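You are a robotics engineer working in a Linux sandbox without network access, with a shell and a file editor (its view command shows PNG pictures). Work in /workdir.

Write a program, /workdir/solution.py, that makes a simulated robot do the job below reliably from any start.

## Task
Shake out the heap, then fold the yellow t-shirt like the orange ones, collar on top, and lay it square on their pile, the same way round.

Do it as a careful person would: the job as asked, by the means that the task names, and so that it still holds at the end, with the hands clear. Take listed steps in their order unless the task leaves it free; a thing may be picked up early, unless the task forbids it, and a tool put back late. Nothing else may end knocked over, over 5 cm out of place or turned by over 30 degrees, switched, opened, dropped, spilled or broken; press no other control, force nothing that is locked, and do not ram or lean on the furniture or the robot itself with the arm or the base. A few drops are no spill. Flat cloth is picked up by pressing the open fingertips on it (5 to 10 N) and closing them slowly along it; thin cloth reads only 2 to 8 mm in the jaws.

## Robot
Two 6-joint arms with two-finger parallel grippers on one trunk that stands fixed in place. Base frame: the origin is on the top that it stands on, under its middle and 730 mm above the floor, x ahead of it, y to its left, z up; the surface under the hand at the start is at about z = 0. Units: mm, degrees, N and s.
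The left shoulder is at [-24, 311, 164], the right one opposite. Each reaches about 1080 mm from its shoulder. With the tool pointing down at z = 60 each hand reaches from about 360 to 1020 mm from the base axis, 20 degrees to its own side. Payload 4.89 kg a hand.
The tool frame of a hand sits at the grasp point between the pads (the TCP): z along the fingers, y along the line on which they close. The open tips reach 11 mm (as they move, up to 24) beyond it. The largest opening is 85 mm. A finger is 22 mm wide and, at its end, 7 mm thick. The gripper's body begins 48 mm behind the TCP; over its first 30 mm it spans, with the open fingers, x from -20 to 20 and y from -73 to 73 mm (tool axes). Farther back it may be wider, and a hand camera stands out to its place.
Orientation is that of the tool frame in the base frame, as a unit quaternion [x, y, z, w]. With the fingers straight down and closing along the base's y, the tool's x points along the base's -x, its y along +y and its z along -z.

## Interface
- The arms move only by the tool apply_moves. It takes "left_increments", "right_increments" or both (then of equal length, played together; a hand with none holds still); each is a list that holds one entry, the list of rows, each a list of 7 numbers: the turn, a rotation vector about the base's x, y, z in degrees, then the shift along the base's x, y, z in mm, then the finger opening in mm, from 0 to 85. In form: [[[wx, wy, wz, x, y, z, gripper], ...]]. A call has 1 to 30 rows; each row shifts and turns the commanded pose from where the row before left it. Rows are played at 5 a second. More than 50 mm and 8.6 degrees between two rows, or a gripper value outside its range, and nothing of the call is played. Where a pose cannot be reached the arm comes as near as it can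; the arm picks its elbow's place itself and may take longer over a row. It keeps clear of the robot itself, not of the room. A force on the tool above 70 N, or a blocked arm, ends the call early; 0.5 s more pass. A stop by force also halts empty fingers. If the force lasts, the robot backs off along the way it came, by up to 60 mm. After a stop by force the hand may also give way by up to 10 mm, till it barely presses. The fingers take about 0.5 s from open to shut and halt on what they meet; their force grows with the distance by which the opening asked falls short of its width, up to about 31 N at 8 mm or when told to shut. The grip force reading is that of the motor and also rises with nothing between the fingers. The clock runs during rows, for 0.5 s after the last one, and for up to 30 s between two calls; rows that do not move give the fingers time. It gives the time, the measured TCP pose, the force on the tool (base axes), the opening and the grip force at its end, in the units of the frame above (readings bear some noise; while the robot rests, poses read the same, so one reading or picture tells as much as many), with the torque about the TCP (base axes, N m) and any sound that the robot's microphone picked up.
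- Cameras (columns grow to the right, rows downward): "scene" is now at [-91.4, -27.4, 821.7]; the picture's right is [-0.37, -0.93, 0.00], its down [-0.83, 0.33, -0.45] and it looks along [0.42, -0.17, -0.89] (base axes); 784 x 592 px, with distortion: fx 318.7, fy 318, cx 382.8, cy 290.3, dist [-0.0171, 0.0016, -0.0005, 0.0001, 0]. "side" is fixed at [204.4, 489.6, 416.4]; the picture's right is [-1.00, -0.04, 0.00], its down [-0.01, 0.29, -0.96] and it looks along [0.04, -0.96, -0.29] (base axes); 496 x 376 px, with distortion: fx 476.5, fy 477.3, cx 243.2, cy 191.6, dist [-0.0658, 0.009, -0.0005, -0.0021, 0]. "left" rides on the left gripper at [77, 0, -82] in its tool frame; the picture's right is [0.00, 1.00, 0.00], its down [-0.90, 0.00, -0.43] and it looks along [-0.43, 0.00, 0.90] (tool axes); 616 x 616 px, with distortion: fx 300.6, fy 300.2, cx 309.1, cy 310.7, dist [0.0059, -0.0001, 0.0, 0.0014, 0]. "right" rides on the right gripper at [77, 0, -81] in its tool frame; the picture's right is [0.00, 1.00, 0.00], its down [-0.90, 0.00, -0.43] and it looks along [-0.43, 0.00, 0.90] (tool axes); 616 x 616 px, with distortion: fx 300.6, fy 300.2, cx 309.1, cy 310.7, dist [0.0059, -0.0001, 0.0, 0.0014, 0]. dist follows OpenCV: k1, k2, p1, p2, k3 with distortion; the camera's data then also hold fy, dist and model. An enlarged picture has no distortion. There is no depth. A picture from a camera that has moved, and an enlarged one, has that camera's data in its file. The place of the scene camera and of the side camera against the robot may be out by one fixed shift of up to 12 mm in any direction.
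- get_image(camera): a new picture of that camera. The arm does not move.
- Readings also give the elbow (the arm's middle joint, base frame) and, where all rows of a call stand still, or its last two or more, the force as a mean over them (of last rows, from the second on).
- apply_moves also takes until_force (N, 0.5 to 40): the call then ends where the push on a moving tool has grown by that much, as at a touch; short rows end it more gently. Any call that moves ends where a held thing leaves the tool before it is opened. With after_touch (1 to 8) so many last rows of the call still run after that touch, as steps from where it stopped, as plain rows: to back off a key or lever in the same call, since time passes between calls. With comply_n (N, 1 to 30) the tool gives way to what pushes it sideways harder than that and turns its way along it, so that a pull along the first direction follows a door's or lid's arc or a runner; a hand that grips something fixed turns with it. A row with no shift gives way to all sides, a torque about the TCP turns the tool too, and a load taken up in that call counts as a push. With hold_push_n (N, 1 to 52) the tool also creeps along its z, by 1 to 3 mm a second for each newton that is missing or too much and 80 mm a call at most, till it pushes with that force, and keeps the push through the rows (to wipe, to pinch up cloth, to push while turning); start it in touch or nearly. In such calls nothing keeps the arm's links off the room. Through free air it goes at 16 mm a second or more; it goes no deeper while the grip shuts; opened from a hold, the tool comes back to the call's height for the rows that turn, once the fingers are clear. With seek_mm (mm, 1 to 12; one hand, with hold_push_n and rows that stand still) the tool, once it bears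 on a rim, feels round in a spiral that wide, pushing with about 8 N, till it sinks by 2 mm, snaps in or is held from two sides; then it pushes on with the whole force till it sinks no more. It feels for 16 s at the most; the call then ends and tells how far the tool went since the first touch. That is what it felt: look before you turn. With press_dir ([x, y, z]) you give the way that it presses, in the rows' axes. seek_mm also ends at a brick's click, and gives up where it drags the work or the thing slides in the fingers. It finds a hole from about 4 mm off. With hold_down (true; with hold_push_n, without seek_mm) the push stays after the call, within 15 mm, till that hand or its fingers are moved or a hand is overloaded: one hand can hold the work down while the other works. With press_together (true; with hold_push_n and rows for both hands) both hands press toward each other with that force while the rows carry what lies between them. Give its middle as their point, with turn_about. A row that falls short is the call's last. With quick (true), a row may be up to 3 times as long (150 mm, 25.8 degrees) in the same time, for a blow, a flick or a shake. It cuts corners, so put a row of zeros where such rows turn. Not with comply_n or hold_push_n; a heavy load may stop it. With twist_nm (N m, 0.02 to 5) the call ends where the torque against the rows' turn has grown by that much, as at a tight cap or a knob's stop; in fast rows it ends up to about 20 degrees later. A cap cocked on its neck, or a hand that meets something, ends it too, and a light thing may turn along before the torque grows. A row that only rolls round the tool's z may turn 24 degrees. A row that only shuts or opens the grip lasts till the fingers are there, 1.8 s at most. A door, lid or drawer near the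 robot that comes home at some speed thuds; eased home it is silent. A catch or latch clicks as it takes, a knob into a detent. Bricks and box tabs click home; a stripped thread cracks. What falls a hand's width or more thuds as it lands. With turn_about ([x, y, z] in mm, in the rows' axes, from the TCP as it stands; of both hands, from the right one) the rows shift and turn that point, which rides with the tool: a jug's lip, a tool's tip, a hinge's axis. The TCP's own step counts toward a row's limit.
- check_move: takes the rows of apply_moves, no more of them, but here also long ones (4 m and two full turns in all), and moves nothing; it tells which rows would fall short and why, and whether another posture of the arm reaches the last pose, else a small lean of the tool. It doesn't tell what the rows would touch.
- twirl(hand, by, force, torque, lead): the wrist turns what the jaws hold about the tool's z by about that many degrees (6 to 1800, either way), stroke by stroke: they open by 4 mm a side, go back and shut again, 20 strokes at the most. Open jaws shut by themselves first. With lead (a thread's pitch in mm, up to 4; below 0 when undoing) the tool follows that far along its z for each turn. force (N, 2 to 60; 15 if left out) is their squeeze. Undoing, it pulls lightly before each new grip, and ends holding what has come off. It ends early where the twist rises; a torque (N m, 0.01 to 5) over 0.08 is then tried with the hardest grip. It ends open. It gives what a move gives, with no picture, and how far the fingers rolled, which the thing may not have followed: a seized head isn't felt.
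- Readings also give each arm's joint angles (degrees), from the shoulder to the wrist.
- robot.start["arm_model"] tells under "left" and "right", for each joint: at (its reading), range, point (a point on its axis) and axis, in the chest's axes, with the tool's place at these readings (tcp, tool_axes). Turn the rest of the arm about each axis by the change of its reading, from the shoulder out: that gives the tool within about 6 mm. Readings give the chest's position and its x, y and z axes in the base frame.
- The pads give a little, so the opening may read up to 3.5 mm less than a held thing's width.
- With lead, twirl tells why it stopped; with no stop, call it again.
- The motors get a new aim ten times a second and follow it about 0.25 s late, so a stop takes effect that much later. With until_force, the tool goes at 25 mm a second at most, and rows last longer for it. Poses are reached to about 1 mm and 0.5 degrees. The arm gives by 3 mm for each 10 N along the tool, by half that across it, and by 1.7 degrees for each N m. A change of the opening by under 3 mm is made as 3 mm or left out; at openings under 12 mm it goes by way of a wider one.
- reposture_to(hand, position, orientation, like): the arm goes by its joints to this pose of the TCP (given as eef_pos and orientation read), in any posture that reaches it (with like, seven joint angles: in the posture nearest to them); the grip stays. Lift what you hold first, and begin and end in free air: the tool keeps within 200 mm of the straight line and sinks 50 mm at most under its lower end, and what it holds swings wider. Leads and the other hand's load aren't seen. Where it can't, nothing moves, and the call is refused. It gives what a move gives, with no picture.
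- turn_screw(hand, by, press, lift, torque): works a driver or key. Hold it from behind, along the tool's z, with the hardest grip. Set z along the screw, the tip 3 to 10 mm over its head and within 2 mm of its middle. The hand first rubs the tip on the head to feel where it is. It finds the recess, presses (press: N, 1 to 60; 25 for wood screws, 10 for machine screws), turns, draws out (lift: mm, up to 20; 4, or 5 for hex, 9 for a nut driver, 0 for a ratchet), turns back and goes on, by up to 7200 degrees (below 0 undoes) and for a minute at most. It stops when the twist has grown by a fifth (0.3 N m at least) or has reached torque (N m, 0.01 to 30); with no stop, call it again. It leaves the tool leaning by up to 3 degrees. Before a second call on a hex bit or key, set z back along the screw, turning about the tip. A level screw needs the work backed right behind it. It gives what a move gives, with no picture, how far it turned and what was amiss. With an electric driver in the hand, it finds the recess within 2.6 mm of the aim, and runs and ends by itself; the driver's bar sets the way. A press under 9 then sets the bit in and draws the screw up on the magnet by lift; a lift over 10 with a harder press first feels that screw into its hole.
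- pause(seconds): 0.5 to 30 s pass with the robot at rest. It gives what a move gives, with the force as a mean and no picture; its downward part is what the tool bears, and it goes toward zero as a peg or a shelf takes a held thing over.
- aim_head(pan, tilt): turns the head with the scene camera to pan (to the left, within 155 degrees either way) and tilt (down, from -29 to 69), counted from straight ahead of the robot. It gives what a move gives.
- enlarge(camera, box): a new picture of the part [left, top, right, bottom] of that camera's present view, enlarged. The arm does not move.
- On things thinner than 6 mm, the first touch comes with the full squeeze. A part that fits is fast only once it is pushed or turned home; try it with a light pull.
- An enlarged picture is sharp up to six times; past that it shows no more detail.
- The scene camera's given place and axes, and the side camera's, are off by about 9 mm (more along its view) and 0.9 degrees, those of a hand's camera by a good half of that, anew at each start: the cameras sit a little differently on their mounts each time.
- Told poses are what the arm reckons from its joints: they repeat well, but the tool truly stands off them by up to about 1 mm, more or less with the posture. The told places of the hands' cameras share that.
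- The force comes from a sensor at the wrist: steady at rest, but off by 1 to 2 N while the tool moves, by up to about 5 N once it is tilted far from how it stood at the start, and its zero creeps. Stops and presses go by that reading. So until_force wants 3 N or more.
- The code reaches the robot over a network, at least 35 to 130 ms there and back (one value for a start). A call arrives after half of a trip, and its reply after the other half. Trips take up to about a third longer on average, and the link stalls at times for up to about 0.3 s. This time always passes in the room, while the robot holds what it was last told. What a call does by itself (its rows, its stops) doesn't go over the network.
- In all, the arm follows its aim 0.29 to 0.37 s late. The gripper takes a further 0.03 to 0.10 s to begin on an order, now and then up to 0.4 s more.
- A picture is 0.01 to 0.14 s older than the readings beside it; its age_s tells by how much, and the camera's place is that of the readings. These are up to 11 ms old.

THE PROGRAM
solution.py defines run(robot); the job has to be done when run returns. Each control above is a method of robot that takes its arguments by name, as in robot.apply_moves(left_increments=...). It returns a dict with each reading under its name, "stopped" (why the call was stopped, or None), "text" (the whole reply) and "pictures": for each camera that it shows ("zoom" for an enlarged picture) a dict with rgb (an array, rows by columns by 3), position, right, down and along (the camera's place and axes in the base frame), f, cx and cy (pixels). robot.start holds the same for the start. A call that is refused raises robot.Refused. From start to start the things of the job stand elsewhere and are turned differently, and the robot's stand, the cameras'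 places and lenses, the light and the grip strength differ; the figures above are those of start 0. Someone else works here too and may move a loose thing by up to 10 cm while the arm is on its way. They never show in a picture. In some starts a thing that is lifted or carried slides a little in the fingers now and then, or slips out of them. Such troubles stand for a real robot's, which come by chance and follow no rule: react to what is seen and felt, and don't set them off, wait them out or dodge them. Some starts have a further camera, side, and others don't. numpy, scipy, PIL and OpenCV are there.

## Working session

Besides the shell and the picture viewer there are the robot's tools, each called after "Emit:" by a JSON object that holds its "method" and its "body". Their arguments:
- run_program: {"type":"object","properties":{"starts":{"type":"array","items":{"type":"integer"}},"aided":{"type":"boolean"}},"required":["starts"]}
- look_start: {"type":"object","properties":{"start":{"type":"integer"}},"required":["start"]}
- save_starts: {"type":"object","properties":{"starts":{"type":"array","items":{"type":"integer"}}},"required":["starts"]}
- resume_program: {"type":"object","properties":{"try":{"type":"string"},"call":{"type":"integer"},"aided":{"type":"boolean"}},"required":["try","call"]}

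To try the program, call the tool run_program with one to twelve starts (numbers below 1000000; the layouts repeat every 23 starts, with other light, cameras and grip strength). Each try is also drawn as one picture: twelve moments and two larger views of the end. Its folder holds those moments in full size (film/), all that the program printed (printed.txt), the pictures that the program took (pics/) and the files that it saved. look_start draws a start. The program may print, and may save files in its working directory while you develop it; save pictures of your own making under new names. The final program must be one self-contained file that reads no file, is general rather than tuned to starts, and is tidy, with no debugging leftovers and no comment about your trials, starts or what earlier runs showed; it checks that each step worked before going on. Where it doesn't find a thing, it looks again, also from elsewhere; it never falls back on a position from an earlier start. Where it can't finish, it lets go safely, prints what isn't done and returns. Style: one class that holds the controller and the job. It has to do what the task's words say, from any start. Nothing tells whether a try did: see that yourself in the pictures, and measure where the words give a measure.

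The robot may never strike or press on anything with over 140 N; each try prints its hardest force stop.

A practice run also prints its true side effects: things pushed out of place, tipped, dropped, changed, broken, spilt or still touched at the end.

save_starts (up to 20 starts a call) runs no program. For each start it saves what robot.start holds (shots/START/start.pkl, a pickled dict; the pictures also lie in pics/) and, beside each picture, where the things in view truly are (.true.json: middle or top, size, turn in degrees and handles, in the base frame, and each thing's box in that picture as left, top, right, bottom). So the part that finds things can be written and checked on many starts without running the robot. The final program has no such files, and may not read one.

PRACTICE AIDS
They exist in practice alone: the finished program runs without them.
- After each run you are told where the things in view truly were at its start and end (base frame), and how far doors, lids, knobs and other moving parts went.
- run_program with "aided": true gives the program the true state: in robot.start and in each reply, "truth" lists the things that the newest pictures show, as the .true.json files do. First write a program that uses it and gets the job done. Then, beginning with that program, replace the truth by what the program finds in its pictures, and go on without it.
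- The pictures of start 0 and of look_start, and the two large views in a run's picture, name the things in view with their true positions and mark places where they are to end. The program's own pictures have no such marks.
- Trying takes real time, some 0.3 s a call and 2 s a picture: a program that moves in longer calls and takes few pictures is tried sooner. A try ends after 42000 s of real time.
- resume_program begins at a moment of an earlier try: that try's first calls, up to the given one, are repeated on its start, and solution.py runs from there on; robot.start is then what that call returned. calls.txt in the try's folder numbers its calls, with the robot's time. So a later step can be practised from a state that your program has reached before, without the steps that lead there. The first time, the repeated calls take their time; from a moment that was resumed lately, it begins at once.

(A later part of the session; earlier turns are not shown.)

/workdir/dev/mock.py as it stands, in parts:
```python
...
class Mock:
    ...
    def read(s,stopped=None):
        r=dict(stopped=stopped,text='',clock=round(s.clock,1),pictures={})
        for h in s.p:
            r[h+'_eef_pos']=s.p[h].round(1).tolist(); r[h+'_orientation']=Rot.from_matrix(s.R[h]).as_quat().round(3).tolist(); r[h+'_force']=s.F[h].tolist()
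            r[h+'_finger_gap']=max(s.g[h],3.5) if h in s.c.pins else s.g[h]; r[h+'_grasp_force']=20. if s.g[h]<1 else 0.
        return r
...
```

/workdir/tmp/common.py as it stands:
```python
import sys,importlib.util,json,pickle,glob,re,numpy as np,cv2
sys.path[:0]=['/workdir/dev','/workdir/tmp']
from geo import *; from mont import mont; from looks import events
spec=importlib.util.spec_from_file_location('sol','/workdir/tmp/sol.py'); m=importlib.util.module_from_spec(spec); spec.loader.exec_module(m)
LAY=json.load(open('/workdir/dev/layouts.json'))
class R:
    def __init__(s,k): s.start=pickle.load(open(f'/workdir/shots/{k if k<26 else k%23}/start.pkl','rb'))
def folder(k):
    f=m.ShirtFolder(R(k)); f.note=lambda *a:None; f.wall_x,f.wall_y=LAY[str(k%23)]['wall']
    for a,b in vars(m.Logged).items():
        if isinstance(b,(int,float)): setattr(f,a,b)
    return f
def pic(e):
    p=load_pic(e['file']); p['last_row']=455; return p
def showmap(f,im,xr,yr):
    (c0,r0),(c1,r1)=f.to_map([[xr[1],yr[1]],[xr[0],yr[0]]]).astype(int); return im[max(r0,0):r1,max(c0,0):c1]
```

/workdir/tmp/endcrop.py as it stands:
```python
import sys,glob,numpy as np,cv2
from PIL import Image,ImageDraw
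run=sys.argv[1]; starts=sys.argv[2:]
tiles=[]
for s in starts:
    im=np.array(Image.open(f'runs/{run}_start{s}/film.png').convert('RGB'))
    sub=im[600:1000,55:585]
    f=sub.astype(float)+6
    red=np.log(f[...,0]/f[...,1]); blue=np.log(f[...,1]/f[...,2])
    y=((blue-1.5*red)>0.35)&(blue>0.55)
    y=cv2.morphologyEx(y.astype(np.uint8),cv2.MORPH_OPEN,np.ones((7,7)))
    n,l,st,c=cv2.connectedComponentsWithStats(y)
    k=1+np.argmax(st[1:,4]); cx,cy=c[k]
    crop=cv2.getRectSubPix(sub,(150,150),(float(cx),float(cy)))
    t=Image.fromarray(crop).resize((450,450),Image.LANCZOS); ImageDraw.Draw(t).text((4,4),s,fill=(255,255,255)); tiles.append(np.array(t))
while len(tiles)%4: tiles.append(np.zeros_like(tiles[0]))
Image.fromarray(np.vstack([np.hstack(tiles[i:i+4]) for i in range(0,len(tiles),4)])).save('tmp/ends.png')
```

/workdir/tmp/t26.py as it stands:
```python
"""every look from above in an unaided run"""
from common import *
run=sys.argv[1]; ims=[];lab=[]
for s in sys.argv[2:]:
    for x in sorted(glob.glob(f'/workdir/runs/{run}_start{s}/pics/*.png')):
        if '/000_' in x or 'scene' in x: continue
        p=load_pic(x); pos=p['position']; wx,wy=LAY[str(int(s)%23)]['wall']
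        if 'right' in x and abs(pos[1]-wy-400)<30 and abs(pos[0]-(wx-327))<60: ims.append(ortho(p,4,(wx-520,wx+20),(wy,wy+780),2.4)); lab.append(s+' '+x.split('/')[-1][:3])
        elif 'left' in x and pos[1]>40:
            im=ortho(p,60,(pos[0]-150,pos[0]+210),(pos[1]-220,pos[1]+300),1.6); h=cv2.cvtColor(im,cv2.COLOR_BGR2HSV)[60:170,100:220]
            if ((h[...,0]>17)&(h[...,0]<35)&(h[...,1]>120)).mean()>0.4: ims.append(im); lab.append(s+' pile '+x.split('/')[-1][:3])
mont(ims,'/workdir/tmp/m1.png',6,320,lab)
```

Emit:
{"method": "run_program", "body": {"starts": [782161,784744,289813,572630,837605,845163,512616,300945,745135,570515,622001,645676], "aided": false}}

```text
start 782161: the program ran to its end; ended at 155 s after 62 calls; force stops 0; side effects: none; picture: runs/030_start782161/film.png
truly, at the start (base frame, mm): yellow t-shirt middle [283.0, -137.0, 35.0], its own corners (two of the hem, then the upper outer ends) [[288.0, -56.0, 2.0], [306.0, -132.0, 1.0], [185.0, -153.0, 1.0], [356.0, -76.0, 3.0]], the middle of its top edge [230.0, -228.0, 2.0], 17% lying open; blue shorts middle [502.0, 333.0, 33.0], its own corners (two of the hem, then the upper outer ends) [[554.0, 324.0, 1.0], [549.0, 441.0, 1.0], [441.0, 456.0, 3.0], [414.0, 306.0, 3.0]], the middle of its top edge [485.0, 411.0, 1.0], 18% lying open; folded orange t-shirt middle [248.0, 127.0, 37.0], turned -88.0 degrees
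truly, at the end (base frame, mm): yellow t-shirt middle [240.0, 123.0, 60.0], its own corners (two of the hem, then the upper outer ends) [[361.0, 180.0, 56.0], [351.0, 131.0, 62.0], [310.0, 141.0, 56.0], [267.0, 66.0, 68.0]], the middle of its top edge [360.0, 125.0, 65.0], 27% lying open; folded orange t-shirt middle [248.0, 127.0, 37.0], turned -88.0 degrees; folded orange t-shirt middle [246.0, 119.0, 16.0], turned -90.0 degrees

start 784744: the program ran to its end; ended at 396 s after 139 calls; force stops 0; side effects: none; picture: runs/030_start784744/film.png
truly, at the start (base frame, mm): yellow t-shirt middle [263.0, -119.0, 35.0], its own corners (two of the hem, then the upper outer ends) [[259.0, -200.0, 2.0], [240.0, -124.0, 1.0], [361.0, -102.0, 1.0], [190.0, -180.0, 3.0]], the middle of its top edge [316.0, -28.0, 2.0], 17% lying open; folded orange t-shirt middle [207.0, 169.0, 37.0], turned -87.0 degrees; folded orange t-shirt middle [206.0, 163.0, 16.0], turned -90.0 degrees; laundry board middle [206.0, 162.0, 3.0], turned -88.0 degrees
truly, at the end (base frame, mm): yellow t-shirt middle [197.0, 170.0, 61.0], its own corners (two of the hem, then the upper outer ends) [[320.0, 219.0, 57.0], [319.0, 129.0, 59.0], [219.0, 231.0, 62.0], [240.0, 153.0, 52.0]], the middle of its top edge [316.0, 171.0, 57.0], 27% lying open; folded orange t-shirt middle [207.0, 169.0, 37.0], turned -87.0 degrees; folded orange t-shirt middle [206.0, 163.0, 16.0], turned -90.0 degrees
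Going on from a fresh look: the right hand holds no cloth.
Going on from a fresh look: the right hand holds no cloth.

start 289813: the program ran to its end; ended at 482 s after 185 calls; force stops 0; side effects: none; picture: runs/030_start289813/film.png
truly, at the start (base frame, mm): yellow t-shirt middle [233.0, -87.0, 35.0], its own corners (two of the hem, then the upper outer ends) [[238.0, -6.0, 2.0], [256.0, -82.0, 1.0], [135.0, -104.0, 1.0], [306.0, -26.0, 3.0]], the middle of its top edge [180.0, -178.0, 2.0], 17% lying open
truly, at the end (base frame, mm): yellow t-shirt middle [139.0, 212.0, 60.0], its own corners (two of the hem, then the upper outer ends) [[253.0, 237.0, 57.0], [254.0, 166.0, 58.0], [199.0, 220.0, 68.0], [191.0, 233.0, 57.0]], the middle of its top edge [254.0, 215.0, 56.0], 27% lying open; folded orange t-shirt middle [147.0, 211.0, 37.0], turned -86.0 degrees; folded orange t-shirt middle [148.0, 205.0, 16.0], turned -88.0 degrees
Going on from a fresh look: the shirt on the pile is not folded neatly.

start 572630: the program ran to its end; ended at 638 s after 244 calls; force stops 0; side effects: none; picture: runs/030_start572630/film.png
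truly, at the start (base frame, mm): yellow t-shirt middle [283.0, -87.0, 35.0], its own corners (two of the hem, then the upper outer ends) [[288.0, -6.0, 2.0], [306.0, -82.0, 1.0], [185.0, -103.0, 1.0], [356.0, -26.0, 3.0]], the middle of its top edge [230.0, -178.0, 2.0], 17% lying open; blue shorts middle [502.0, 383.0, 33.0], its own corners (two of the hem, then the upper outer ends) [[554.0, 374.0, 1.0], [549.0, 491.0, 1.0], [441.0, 506.0, 3.0], [414.0, 356.0, 3.0]], the middle of its top edge [485.0, 461.0, 1.0], 18% lying open
truly, at the end (base frame, mm): yellow t-shirt middle [210.0, 189.0, 60.0], its own corners (two of the hem, then the upper outer ends) [[298.0, 250.0, 65.0], [355.0, 127.0, 57.0], [228.0, 241.0, 77.0], [260.0, 226.0, 62.0]], the middle of its top edge [330.0, 207.0, 51.0], 28% lying open; folded orange t-shirt middle [220.0, 180.0, 37.0], turned -81.0 degrees; folded orange t-shirt middle [222.0, 178.0, 16.0], turned -83.0 degrees
Going on from a fresh look: the shirt on the pile is not folded neatly.
Going on from a fresh look: the shirt does not lie square on the pile.

start 837605: the program ran to its end; ended at 371 s after 131 calls; force stops 0; side effects: none; picture: runs/030_start837605/film.png
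truly, at the start (base frame, mm): yellow t-shirt middle [283.0, -137.0, 35.0], its own corners (two of the hem, then the upper outer ends) [[288.0, -56.0, 2.0], [306.0, -132.0, 1.0], [185.0, -153.0, 1.0], [356.0, -76.0, 3.0]], the middle of its top edge [230.0, -228.0, 2.0], 17% lying open; folded orange t-shirt middle [267.0, 136.0, 37.0], turned -91.0 degrees; folded orange t-shirt middle [265.0, 126.0, 16.0], turned -94.0 degrees
truly, at the end (base frame, mm): yellow t-shirt middle [261.0, 136.0, 60.0], its own corners (two of the hem, then the upper outer ends) [[385.0, 216.0, 60.0], [387.0, 94.0, 56.0], [320.0, 186.0, 57.0], [296.0, 175.0, 52.0]], the middle of its top edge [375.0, 135.0, 63.0], 27% lying open; folded orange t-shirt middle [267.0, 136.0, 37.0], turned -91.0 degrees; folded orange t-shirt middle [265.0, 126.0, 16.0], turned -94.0 degrees
Going on from a fresh look: the shirt on the pile is not folded neatly.

start 845163: the program ran to its end; ended at 223 s after 88 calls; force stops 0; side effects: none; picture: runs/030_start845163/film.png
truly, at the start (base frame, mm): yellow t-shirt middle [283.0, -137.0, 35.0], its own corners (two of the hem, then the upper outer ends) [[288.0, -56.0, 2.0], [306.0, -132.0, 1.0], [185.0, -153.0, 1.0], [356.0, -76.0, 3.0]], the middle of its top edge [230.0, -228.0, 2.0], 17% lying open
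truly, at the end (base frame, mm): yellow t-shirt middle [231.0, 143.0, 61.0], its own corners (two of the hem, then the upper outer ends) [[344.0, 200.0, 54.0], [342.0, 135.0, 65.0], [271.0, 199.0, 70.0], [254.0, 136.0, 54.0]], the middle of its top edge [360.0, 158.0, 58.0], 28% lying open; folded orange t-shirt middle [241.0, 142.0, 37.0], turned -82.0 degrees; folded orange t-shirt middle [243.0, 139.0, 16.0], turned -85.0 degrees

start 512616: the program ran to its end; ended at 139 s after 62 calls; force stops 0; side effects: none; picture: runs/030_start512616/film.png
truly, at the start (base frame, mm): yellow t-shirt middle [283.0, -137.0, 35.0], its own corners (two of the hem, then the upper outer ends) [[288.0, -56.0, 2.0], [306.0, -132.0, 1.0], [185.0, -153.0, 1.0], [356.0, -76.0, 3.0]], the middle of its top edge [230.0, -228.0, 2.0], 17% lying open; folded orange t-shirt middle [217.0, 193.0, 37.0], turned -87.0 degrees; folded orange t-shirt middle [216.0, 187.0, 16.0], turned -90.0 degrees; blue shorts middle [502.0, 333.0, 33.0], its own corners (two of the hem, then the upper outer ends) [[554.0, 324.0, 1.0], [549.0, 441.0, 1.0], [441.0, 456.0, 3.0], [414.0, 306.0, 3.0]], the middle of its top edge [485.0, 411.0, 1.0], 18% lying open; laundry board middle [216.0, 186.0, 3.0], turned -88.0 degrees
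truly, at the end (base frame, mm): yellow t-shirt middle [206.0, 198.0, 62.0], its own corners (two of the hem, then the upper outer ends) [[323.0, 228.0, 63.0], [320.0, 189.0, 62.0], [252.0, 186.0, 58.0], [264.0, 150.0, 81.0]], the middle of its top edge [323.0, 205.0, 64.0], 25% lying open; folded orange t-shirt middle [216.0, 193.0, 37.0], turned -87.0 degrees; folded orange t-shirt middle [216.0, 187.0, 16.0], turned -90.0 degrees

start 300945: the program ran to its end; ended at 253 s after 99 calls; force stops 0; side effects: none; picture: runs/030_start300945/film.png
truly, at the start (base frame, mm): yellow t-shirt middle [233.0, -87.0, 35.0], its own corners (two of the hem, then the upper outer ends) [[238.0, -6.0, 2.0], [256.0, -82.0, 1.0], [135.0, -104.0, 1.0], [306.0, -26.0, 3.0]], the middle of its top edge [180.0, -178.0, 2.0], 17% lying open
truly, at the end (base frame, mm): yellow t-shirt middle [135.0, 214.0, 61.0], its own corners (two of the hem, then the upper outer ends) [[247.0, 237.0, 58.0], [254.0, 191.0, 70.0], [183.0, 244.0, 63.0], [193.0, 223.0, 55.0]], the middle of its top edge [254.0, 210.0, 64.0], 28% lying open; folded orange t-shirt middle [147.0, 211.0, 37.0], turned -86.0 degrees; folded orange t-shirt middle [148.0, 206.0, 16.0], turned -88.0 degrees

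start 745135: the program ran to its end; ended at 656 s after 246 calls; force stops 0; side effects: none; picture: runs/030_start745135/film.png
truly, at the start (base frame, mm): yellow t-shirt middle [113.0, -169.0, 35.0], its own corners (two of the hem, then the upper outer ends) [[109.0, -250.0, 2.0], [90.0, -174.0, 1.0], [211.0, -152.0, 1.0], [40.0, -230.0, 3.0]], the middle of its top edge [166.0, -78.0, 2.0], 17% lying open; blue shorts middle [352.0, 283.0, 33.0], its own corners (two of the hem, then the upper outer ends) [[404.0, 274.0, 1.0], [399.0, 391.0, 1.0], [291.0, 406.0, 3.0], [264.0, 256.0, 3.0]], the middle of its top edge [335.0, 361.0, 1.0], 18% lying open; folded orange t-shirt middle [75.0, 197.0, 37.0], turned -91.0 degrees
truly, at the end (base frame, mm): yellow t-shirt middle [58.0, 186.0, 60.0], its own corners (two of the hem, then the upper outer ends) [[173.0, 191.0, 63.0], [173.0, 138.0, 61.0], [105.0, 229.0, 66.0], [123.0, 182.0, 64.0]], the middle of its top edge [173.0, 162.0, 61.0], 26% lying open; folded orange t-shirt middle [69.0, 193.0, 37.0], turned -93.0 degrees; folded orange t-shirt middle [66.0, 181.0, 16.0], turned -96.0 degrees
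Going on from a fresh look: the shirt does not lie square on the pile.
Going on from a fresh look: the shirt does not lie square on the pile.

start 570515: the program ran to its end; ended at 142 s after 62 calls; force stops 0; side effects: none; picture: runs/030_start570515/film.png
truly, at the start (base frame, mm): yellow t-shirt middle [283.0, -137.0, 35.0], its own corners (two of the hem, then the upper outer ends) [[288.0, -56.0, 2.0], [306.0, -132.0, 1.0], [185.0, -153.0, 1.0], [356.0, -76.0, 3.0]], the middle of its top edge [230.0, -228.0, 2.0], 17% lying open; folded orange t-shirt middle [248.0, 127.0, 37.0], turned -88.0 degrees
truly, at the end (base frame, mm): yellow t-shirt middle [242.0, 128.0, 60.0], its own corners (two of the hem, then the upper outer ends) [[355.0, 150.0, 58.0], [368.0, 74.0, 61.0], [283.0, 179.0, 64.0], [295.0, 140.0, 53.0]], the middle of its top edge [363.0, 122.0, 56.0], 27% lying open; folded orange t-shirt middle [248.0, 127.0, 37.0], turned -88.0 degrees; folded orange t-shirt middle [246.0, 119.0, 16.0], turned -90.0 degrees

start 622001: the program ran to its end; ended at 433 s after 181 calls; force stops 0; side effects: none; picture: runs/030_start622001/film.png
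truly, at the start (base frame, mm): yellow t-shirt middle [283.0, -137.0, 35.0], its own corners (two of the hem, then the upper outer ends) [[288.0, -56.0, 2.0], [306.0, -132.0, 1.0], [185.0, -153.0, 1.0], [356.0, -76.0, 3.0]], the middle of its top edge [230.0, -228.0, 2.0], 17% lying open
truly, at the end (base frame, mm): yellow t-shirt middle [230.0, 159.0, 61.0], its own corners (two of the hem, then the upper outer ends) [[350.0, 240.0, 58.0], [345.0, 145.0, 58.0], [280.0, 168.0, 52.0], [266.0, 108.0, 68.0]], the middle of its top edge [345.0, 185.0, 60.0], 27% lying open; folded orange t-shirt middle [237.0, 152.0, 37.0], turned -88.0 degrees; folded orange t-shirt middle [235.0, 144.0, 16.0], turned -91.0 degrees
Going on from a fresh look: the shirt on the pile is not folded neatly.

start 645676: the program ran to its end; ended at 453 s after 174 calls; force stops 0; side effects: none; picture: runs/030_start645676/film.png
truly, at the start (base frame, mm): yellow t-shirt middle [263.0, -119.0, 35.0], its own corners (two of the hem, then the upper outer ends) [[259.0, -200.0, 2.0], [240.0, -124.0, 1.0], [361.0, -102.0, 1.0], [190.0, -180.0, 3.0]], the middle of its top edge [316.0, -28.0, 2.0], 17% lying open; folded orange t-shirt middle [218.0, 207.0, 37.0], turned -86.0 degrees; folded orange t-shirt middle [219.0, 201.0, 16.0], turned -89.0 degrees
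truly, at the end (base frame, mm): yellow t-shirt middle [210.0, 214.0, 60.0], its own corners (two of the hem, then the upper outer ends) [[320.0, 279.0, 54.0], [332.0, 165.0, 57.0], [247.0, 235.0, 74.0], [270.0, 194.0, 54.0]], the middle of its top edge [326.0, 218.0, 53.0], 28% lying open; folded orange t-shirt middle [218.0, 207.0, 37.0], turned -86.0 degrees; folded orange t-shirt middle [219.0, 201.0, 16.0], turned -89.0 degrees
Going on from a fresh look: the left hand holds no cloth.
```

```bash
cd /workdir; cmp solution.py dev/final_029.py && cmp solution.py runs/030_start782161/solution.py && echo same; cat > tmp/truth030.json <<'E'
{"782161":[248,127,-88,240,123,360,125],"784744":[207,169,-87,197,170,316,171],"289813":[147,211,-86,139,212,254,215],"572630":[220,180,-81,210,189,330,207],
"837605":[267,136,-91,261,136,375,135],"845163":[241,142,-82,231,143,360,158],"512616":[216,193,-87,206,198,323,205],"300945":[147,211,-86,135,214,254,210],
"745135":[69,193,-93,58,186,173,162],"570515":[248,127,-88,242,128,363,122],"622001":[237,152,-88,230,159,345,185],"645676":[218,207,-86,210,214,326,218]}
E
cd tmp; python3 own27.py 030; python3 e26.py 030; cd ..; python3 tmp/endcrop.py 030 782161 784744 289813 572630 837605 845163 512616 300945 745135 570515 622001 645676
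```

```text
same
030 782161 END pile [222, 198] own [-2, 5] [12, -11] sum [3, 1] col 3 jut [8, 12] | true frame [0, 2] [13, -8] sum [1, 5] minrect [0, 5] box [-8, -13]
030 784744 END pile [226, 203] own [0, 7] [-6, 0] sum [7, -6] col 6 jut [13, 7] | true frame [5, 6] [-1, 4] sum [11, 3] minrect [9, 2] box [-6, -10]
030 289813 rej pile [222, 199] own [-2, 5] [-13, 1] sum [3, -13] col 17 jut [11, 4] | true frame [0, 2] [-12, 4] sum [2, -8] minrect [1, -8] box [-13, -16]
030 289813 END pile [223, 199] own [-1, 5] [4, -3] sum [4, 2] col 1 jut [12, 7] | true frame [0, 2] [3, 2] sum [2, 5] minrect [2, 5] box [-12, -7]
030 572630 rej pile [209, 198] own [17, 7] [-4, 4] sum [25, 0] col 18 jut [14, 9] | true frame [4, 10] [-7, 11] sum [13, 4] minrect [9, 3] box [-6, -9]
030 572630 rej pile [215, 200] own [0, 15] [-8, 6] sum [16, -2] col 1 jut [11, 7] | true frame [-2, 18] [-3, 16] sum [16, 13] minrect [8, 3] box [-5, -8]
030 572630 END pile [222, 200] own [0, 7] [-6, 4] sum [7, -2] col 22 jut [12, 6] | true frame [0, 7] [-6, 9] sum [7, 3] minrect [5, 3] box [-9, -5]
030 837605 rej pile [223, 200] own [0, 2] [1, 7] sum [3, 8] col 18 jut [10, 6] | true frame [2, 0] [4, 8] sum [2, 11] minrect [0, 11] box [-10, 1]
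030 837605 END pile [223, 200] own [-2, 11] [-4, -8] sum [9, -12] col 14 jut [13, 5] | true frame [3, 10] [-1, -4] sum [13, -4] minrect [6, -5] box [-9, -14]
030 845163 END pile [221, 198] own [-1, 16] [-7, 7] sum [15, 0] col 10 jut [14, 6] | true frame [1, 11] [-5, 9] sum [13, 4] minrect [13, 4] box [-5, -5]
030 512616 END pile [222, 199] own [1, 5] [-14, 1] sum [6, -13] col 9 jut [16, 7] | true frame [3, 2] [-11, 6] sum [4, -6] minrect [10, -16] box [-12, -29]
030 300945 END pile [222, 199] own [5, 0] [-4, 6] sum [6, 2] col 12 jut [10, 6] | true frame [7, -3] [-3, 10] sum [4, 6] minrect [2, 5] box [-12, -2]
030 745135 rej pile [222, 199] own [0, 7] [24, -12] sum [7, 13] col 2 jut [11, 7] | true frame [-5, 8] [21, -5] sum [3, 16] minrect [-1, 7] box [-11, -9]
030 745135 rej pile [222, 199] own [-7, 33] [5, -1] sum [25, 4] col 8 jut [24, 12] | true frame [-12, 36] [2, 6] sum [24, 9] minrect [23, 7] box [-4, -6]
030 745135 END pile [222, 199] own [2, 8] [3, -15] sum [9, -12] col 11 jut [13, 3] | true frame [5, 6] [6, -10] sum [11, -4] minrect [6, -9] box [-9, -16]
030 570515 END pile [222, 198] own [-3, 14] [-3, -5] sum [11, -8] col 10 jut [15, 6] | true frame [-2, 12] [-3, -1] sum [10, -4] minrect [9, -4] box [-6, -15]
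030 622001 rej pile [222, 198] own [-3, 7] [-2, 2] sum [5, 0] col 21 jut [15, 5] | true frame [1, 4] [-1, 5] sum [4, 5] minrect [4, 3] box [-12, -7]
030 622001 END pile [222, 198] own [-3, 6] [-14, 12] sum [3, -2] col 17 jut [8, 6] | true frame [1, 2] [-13, 16] sum [3, 3] minrect [1, -6] box [-11, -15]
030 645676 END pile [227, 204] own [3, 5] [-7, 8] sum [8, 1] col 8 jut [11, 7] | true frame [9, 5] [-4, 14] sum [14, 10] minrect [8, 8] box [-7, -4]
[  0.8  -1.5   1.2   4.6 221.6 199.5] [4.5 2.4 2.5 2.1 3.8 1.5]
782161 ends [0, 2] sides [13, -8] size-pile [1, 5] box-pile [-8, -13] jut [8, 13] collar 3 turn -1 | true middle [-8, -4] neck [112, -6] cam [-1, 0]
784744 ends [5, 6] sides [-1, 4] size-pile [11, 3] box-pile [-6, -10] jut [13, 8] collar 5 turn 2 | true middle [-10, 2] neck [109, -4] cam [-6, 0]
289813 ends [0, 2] sides [3, 2] size-pile [2, 5] box-pile [-12, -7] jut [12, 7] collar 3 turn 0 | true middle [-8, 2] neck [107, -3] cam [-7, -4]
572630 ends [0, 7] sides [-6, 9] size-pile [7, 3] box-pile [-9, -5] jut [12, 6] collar 21 turn 2 | true middle [-8, 10] neck [113, 9] cam [0, 5]
837605 ends [3, 10] sides [-1, -4] size-pile [13, -4] box-pile [-9, -14] jut [14, 7] collar 13 turn 3 | true middle [-6, 0] neck [108, 1] cam [-1, -1]
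845163 ends [1, 11] sides [-5, 9] size-pile [13, 4] box-pile [-5, -5] jut [15, 6] collar 11 turn 2 | true middle [-10, 2] neck [120, -1] cam [2, -6]
512616 ends [3, 2] sides [-11, 6] size-pile [4, -6] box-pile [-12, -29] jut [16, 7] collar 8 turn 4 | true middle [-10, 6] neck [107, 6] cam [1, 5]
300945 ends [7, -3] sides [-3, 10] size-pile [4, 6] box-pile [-12, -2] jut [11, 5] collar 11 turn -2 | true middle [-12, 4] neck [107, -8] cam [-3, -1]
745135 ends [5, 6] sides [6, -10] size-pile [11, -4] box-pile [-9, -16] jut [14, 4] collar 11 turn -4 | true middle [-11, -8] neck [105, -26] cam [1, -3]
570515 ends [-2, 12] sides [-3, -1] size-pile [10, -4] box-pile [-6, -15] jut [15, 6] collar 10 turn 0 | true middle [-6, 1] neck [115, -9] cam [-7, 0]
622001 ends [1, 2] sides [-13, 16] size-pile [3, 3] box-pile [-11, -15] jut [9, 7] collar 18 turn 4 | true middle [-7, 7] neck [109, 29] cam [5, 2]
645676 ends [9, 5] sides [-4, 14] size-pile [14, 10] box-pile [-7, -4] jut [11, 7] collar 8 turn 3 | true middle [-7, 8] neck [109, 3] cam [-5, 7]
```

View /workdir/tmp/m1.png

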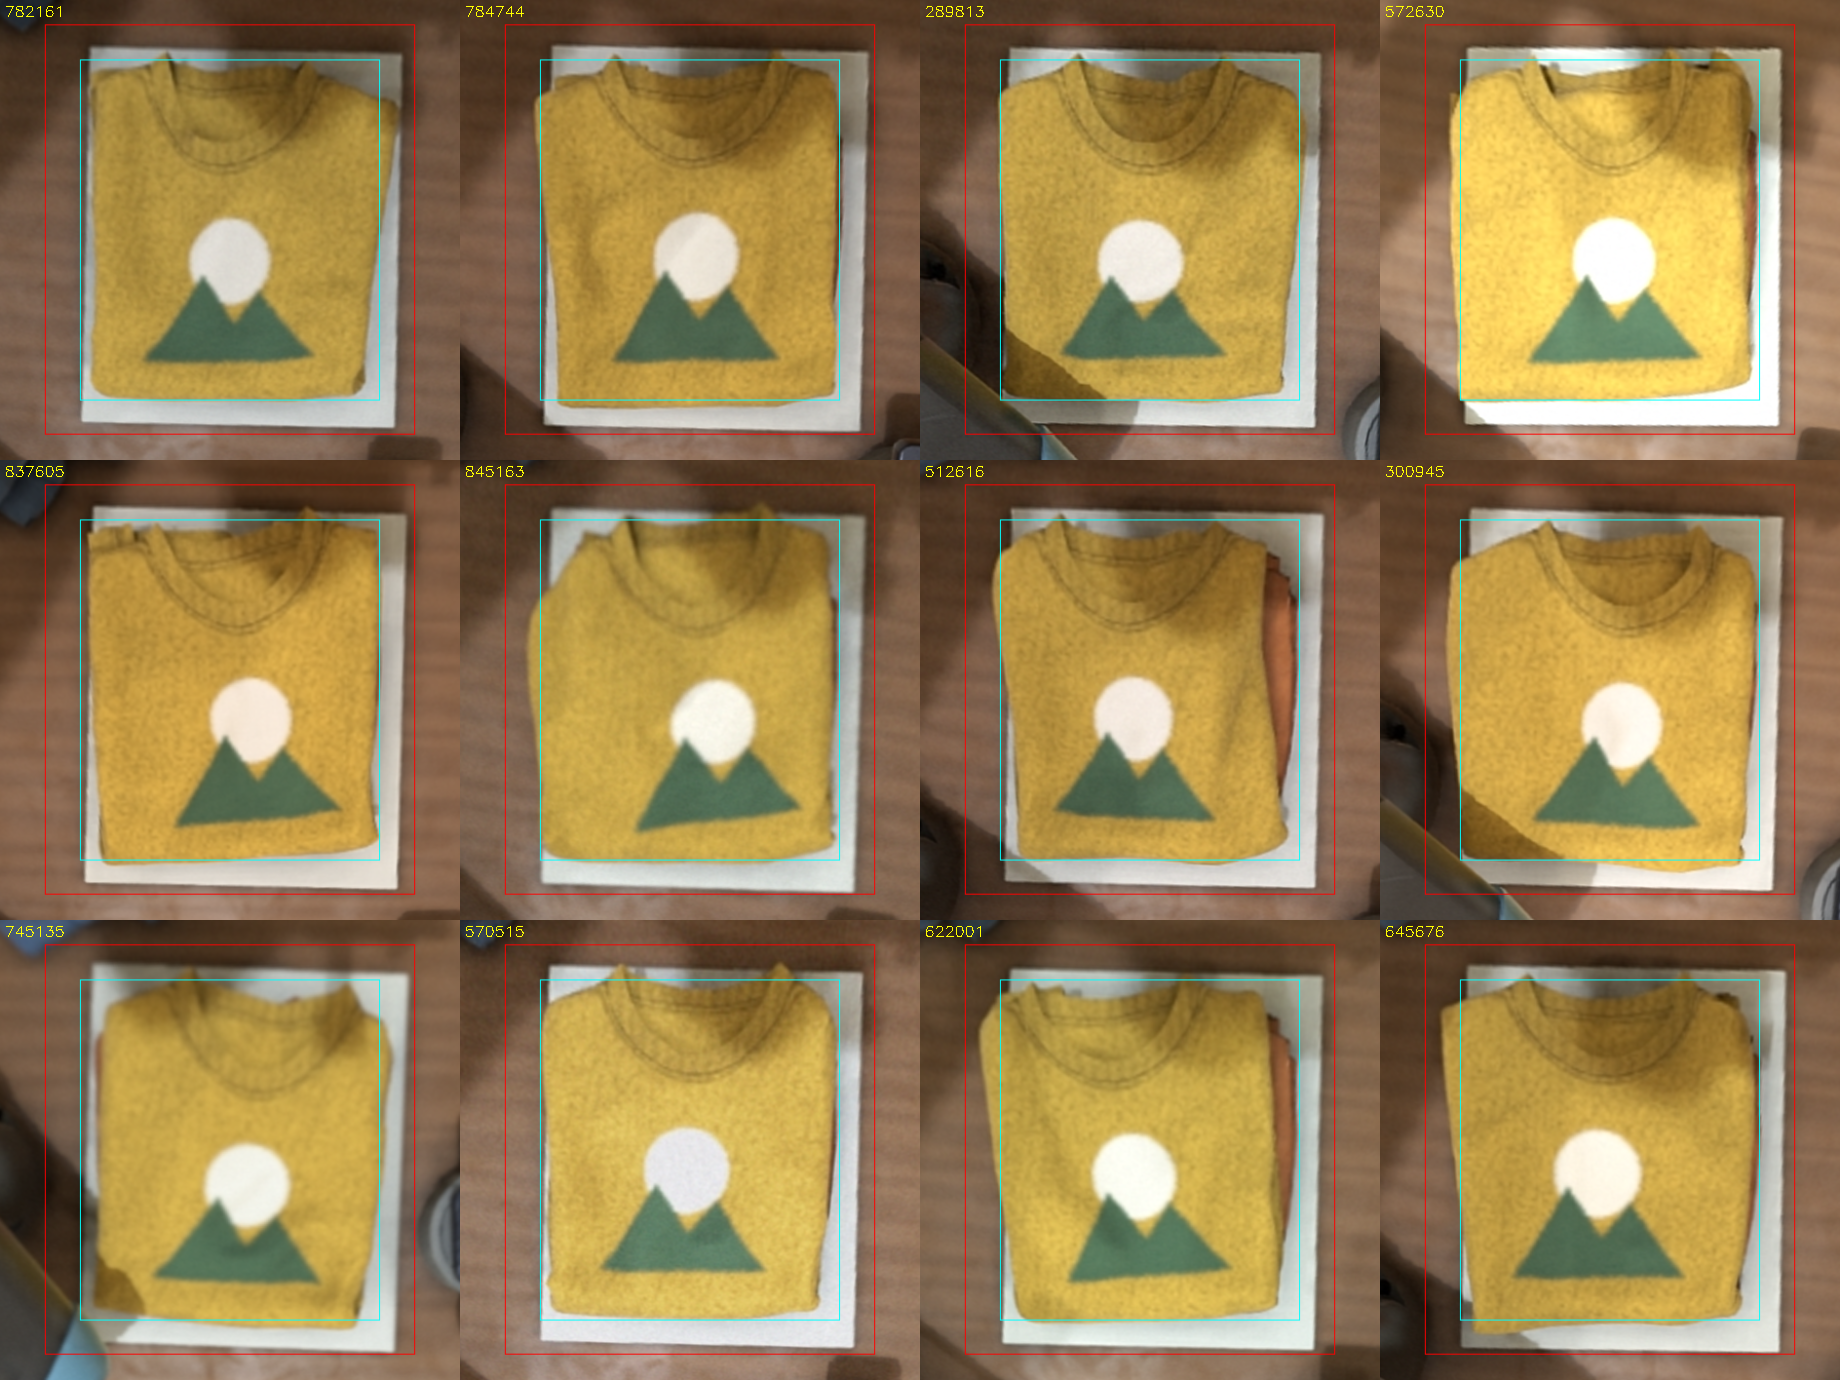

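View /workdir/tmp/ends.png

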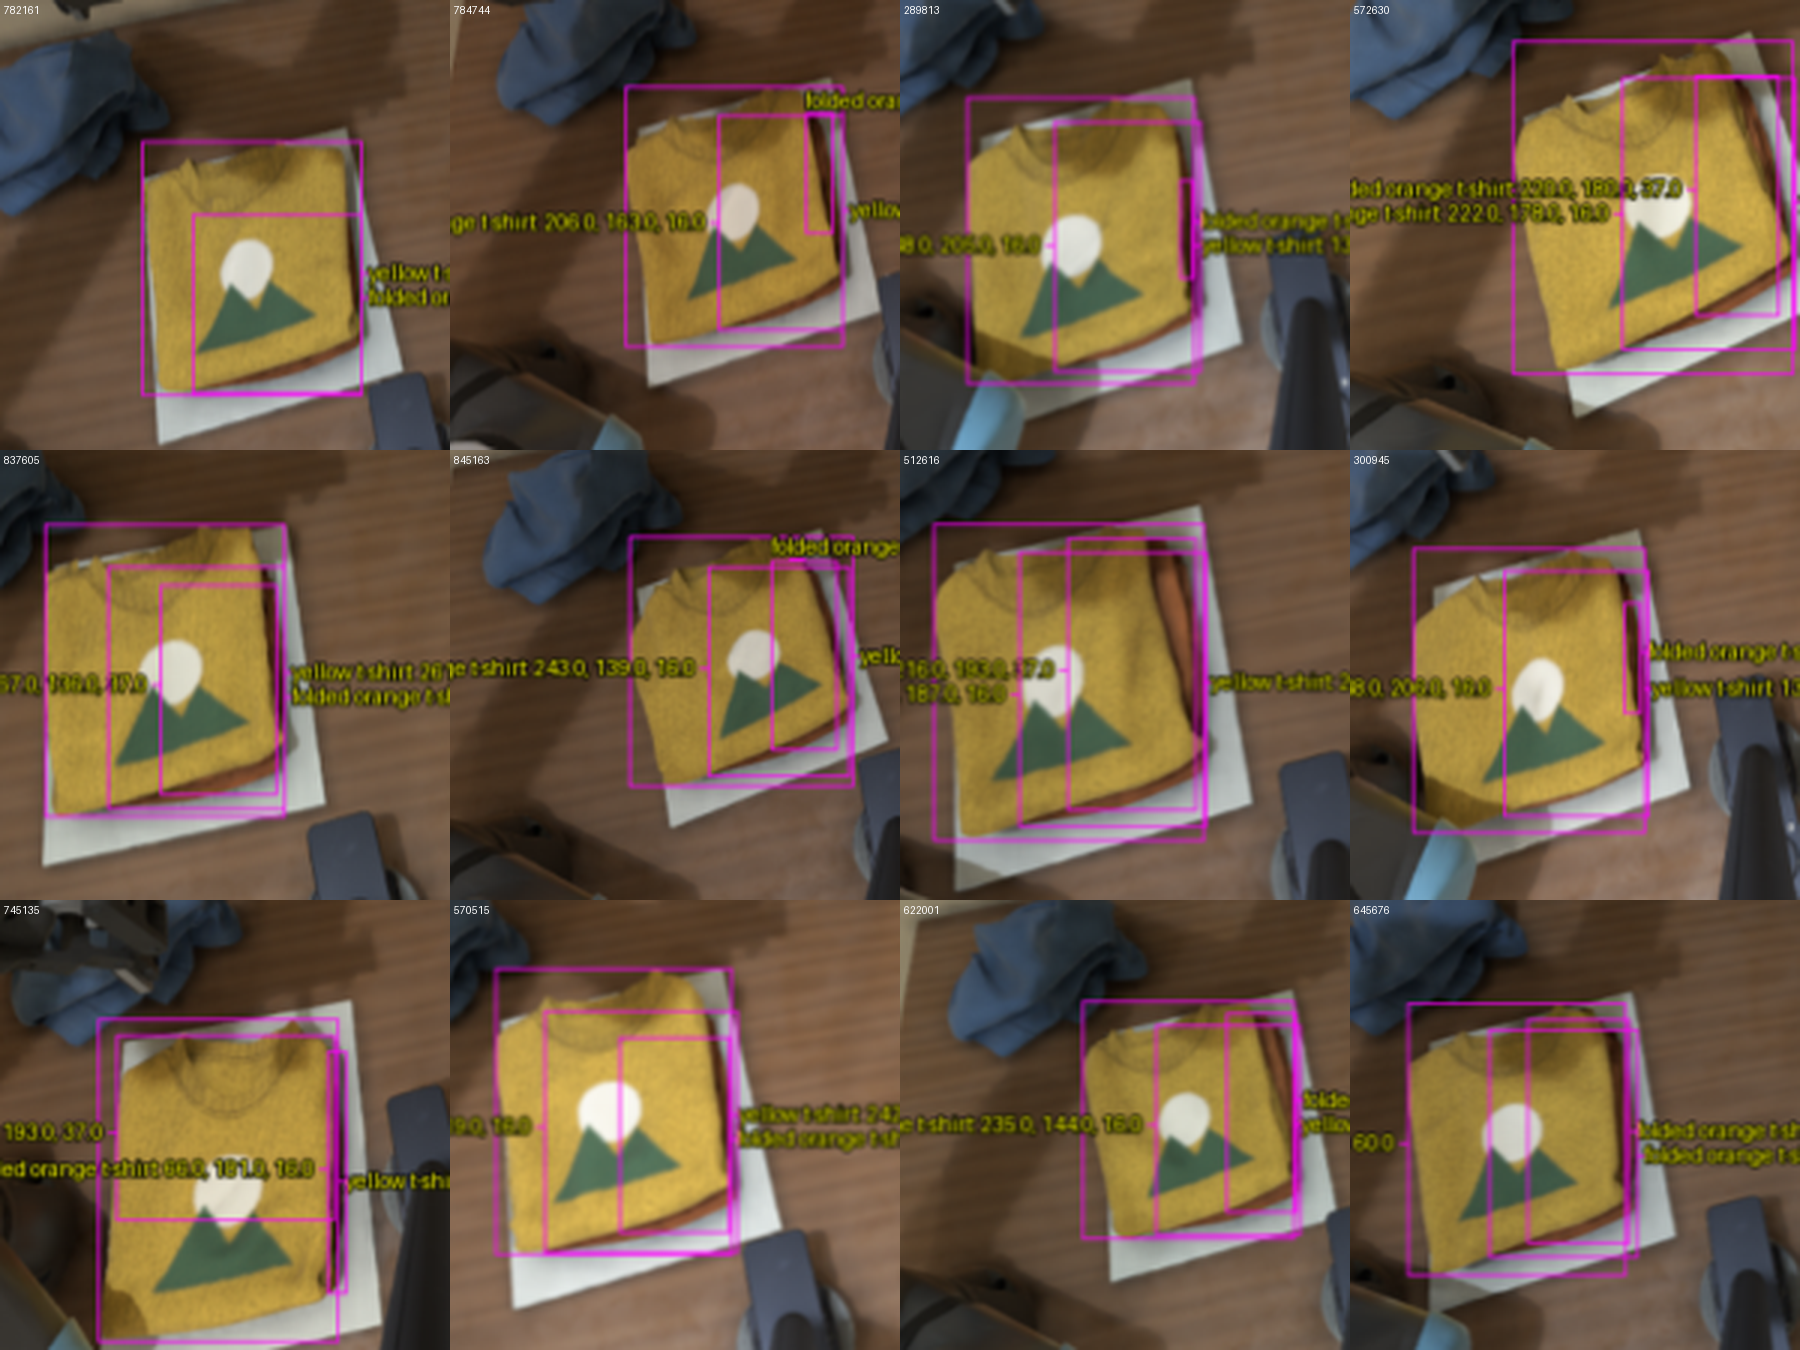

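```bash
cd /workdir/tmp; cp m1.png ends030.png; python3 - <<'E'
import re,subprocess
s=open('t26.py').read().replace("m1.png","m2.png"); open('t30.py','w').write(s)
E
python3 t30.py 030 784744 645676; cd ..; grep -n -i "trial\|debug\|TODO\|open(\|imwrite\|truth" solution.py; grep -c "^class " solution.py; grep -n "^class " solution.py
```

```text
3
74:class Trouble(Exception):
78:class NoWay(Trouble):
117:class ShirtFolder:
```

View /workdir/tmp/m2.png

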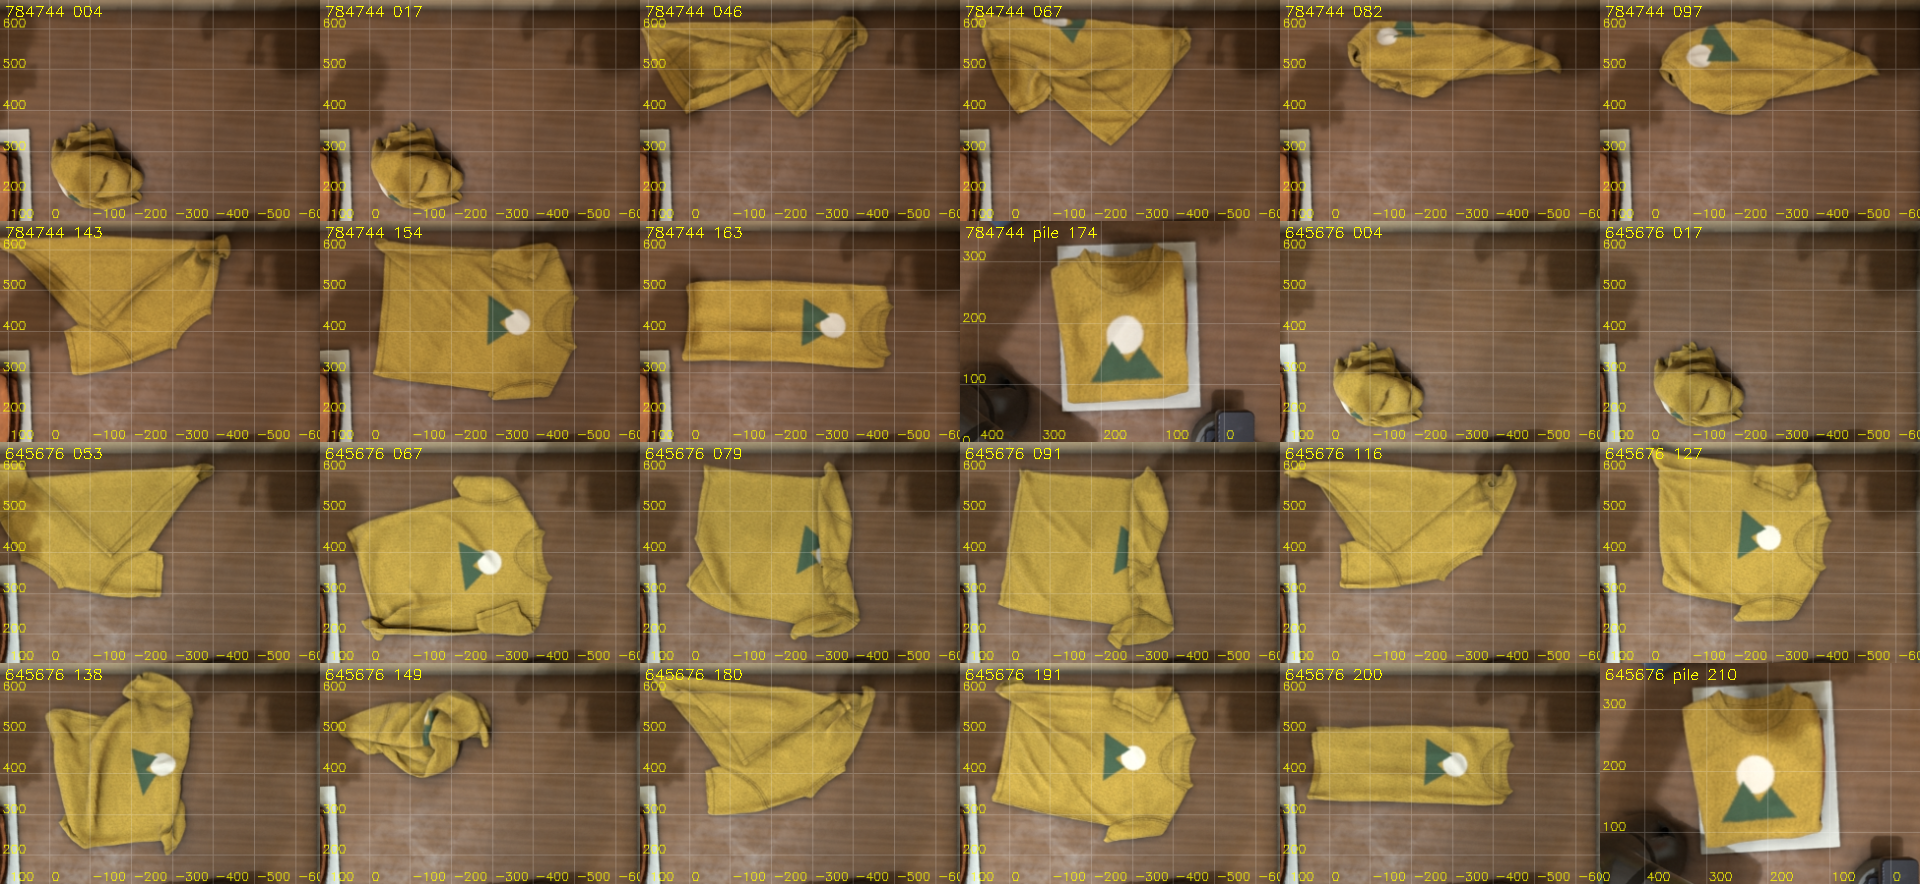

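```bash
cd /workdir; python3 - <<'E'
for s in (784744,645676):
    L=[l.split() for l in open(f'runs/030_start{s}/calls.txt')]; t=0; o=''
    for n,c,_,name in [l[:4] for l in L if len(l)>=4 and l[0].isdigit()]:
        o+=(f' [{n}@{c}]' if name=='get_image' else f' {float(c)-t:.1f}'); t=float(c)
    print(s,o,'\n')
E
```

```text
784744  1.2 2.4 [3@3.8] [4@4.0] 3.2 [6@7.3] 2.6 [8@10.1] 1.5 [10@11.7] 2.7 [12@14.5] 2.3 [14@16.9] [15@17.2] 2.1 3.4 1.7 7.5 [20@32.0] 2.1 2.8 2.6 6.0 8.0 [26@53.6] 2.7 3.2 6.0 2.9 3.1 4.2 3.7 [34@79.5] [35@79.7] 1.5 3.0 2.8 6.0 7.1 [41@100.3] 1.8 3.4 1.7 3.0 3.0 4.1 3.9 [49@121.3] [50@121.6] 3.1 3.2 5.9 8.3 [55@142.2] 3.0 3.2 2.8 1.4 3.0 [61@155.7] [62@155.9] 2.4 2.9 6.0 8.4 [67@175.8] 2.9 1.6 3.8 6.6 2.8 [73@193.7] [74@193.9] 2.4 7.9 6.0 7.9 [79@218.2] 2.9 2.7 3.2 5.9 7.5 [85@240.5] 2.0 2.3 2.8 1.5 8.0 [91@257.2] 2.9 2.0 3.0 6.1 7.4 [97@278.7] 2.1 2.1 2.8 1.8 8.2 [103@295.8] 2.2 2.8 2.7 1.8 3.6 4.2 3.8 [111@317.0] [112@317.2] 3.1 2.8 6.0 2.4 2.1 [118@333.7] 5.2 3.5 [121@342.5] [122@342.6] 3.3 2.6 6.0 1.6 2.3 4.8 3.0 [130@366.3] [131@366.5] 3.9 4.2 6.0 5.1 2.8 4.1 3.0 [139@395.7] 

645676  1.1 1.3 [3@2.4] [4@2.6] 2.2 [6@4.8] 2.6 [8@7.4] 1.6 [10@9.1] 2.5 [12@11.7] 2.5 [14@14.2] [15@14.4] 2.0 3.2 1.3 7.2 [20@28.2] 2.0 2.2 3.1 1.3 7.2 [26@44.1] 2.0 2.1 3.1 5.9 7.2 [32@64.4] 1.8 3.3 1.7 2.8 4.1 4.1 2.8 [40@85.1] [41@85.2] 3.6 3.1 6.0 3.3 2.2 [47@103.4] 5.3 3.1 [50@111.9] [51@112.0] 2.2 2.5 5.9 2.6 1.8 [57@127.0] 4.4 3.1 [60@134.6] [61@134.7] 2.3 2.9 5.9 3.1 1.8 [67@150.7] 5.2 2.9 [70@158.8] [71@158.9] 2.3 3.1 5.9 8.2 [76@178.4] 2.9 2.1 2.5 5.9 8.0 [82@199.9] 2.8 2.5 5.9 1.9 3.6 4.0 3.8 [90@224.4] [91@224.6] 3.1 3.1 6.0 2.4 2.4 [97@241.7] 4.2 2.8 [100@248.7] [101@248.9] 2.0 3.1 5.9 2.0 1.8 [107@263.7] 5.4 2.7 [110@271.8] [111@272.0] 2.4 3.1 5.9 2.1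 2.6 2.8 3.3 2.5 [120@296.8] [121@296.9] 2.1 2.4 6.0 7.3 [126@314.8] 1.9 2.4 2.5 1.3 7.7 [132@330.6] 2.0 2.9 2.5 5.9 8.0 [138@351.9] 2.0 3.1 6.8 2.6 4.0 4.0 3.7 [146@378.1] [147@378.3] 3.0 3.1 6.8 2.2 2.3 [153@395.7] 4.4 3.6 [156@403.8] [157@403.9] 3.2 2.9 5.9 1.5 2.3 4.6 2.8 [165@427.1] [166@427.2] 3.1 5.1 1.5 5.0 2.8 4.2 3.8 [174@452.7] 
```

```bash
cd /workdir; cmp solution.py dev/final_029.py && echo same; wc -l solution.py; python3 -m py_compile solution.py && echo compiles; grep -nE "open\(|imwrite|imread|pickle|truth|np\.load|np\.save" solution.py; ls runs | tail -5; ls runs/030
```

```text
same
1214 solution.py
compiles
030_start745135
030_start782161
030_start784744
030_start837605
030_start845163ls: cannot access 'runs/030': No such file or directory
```

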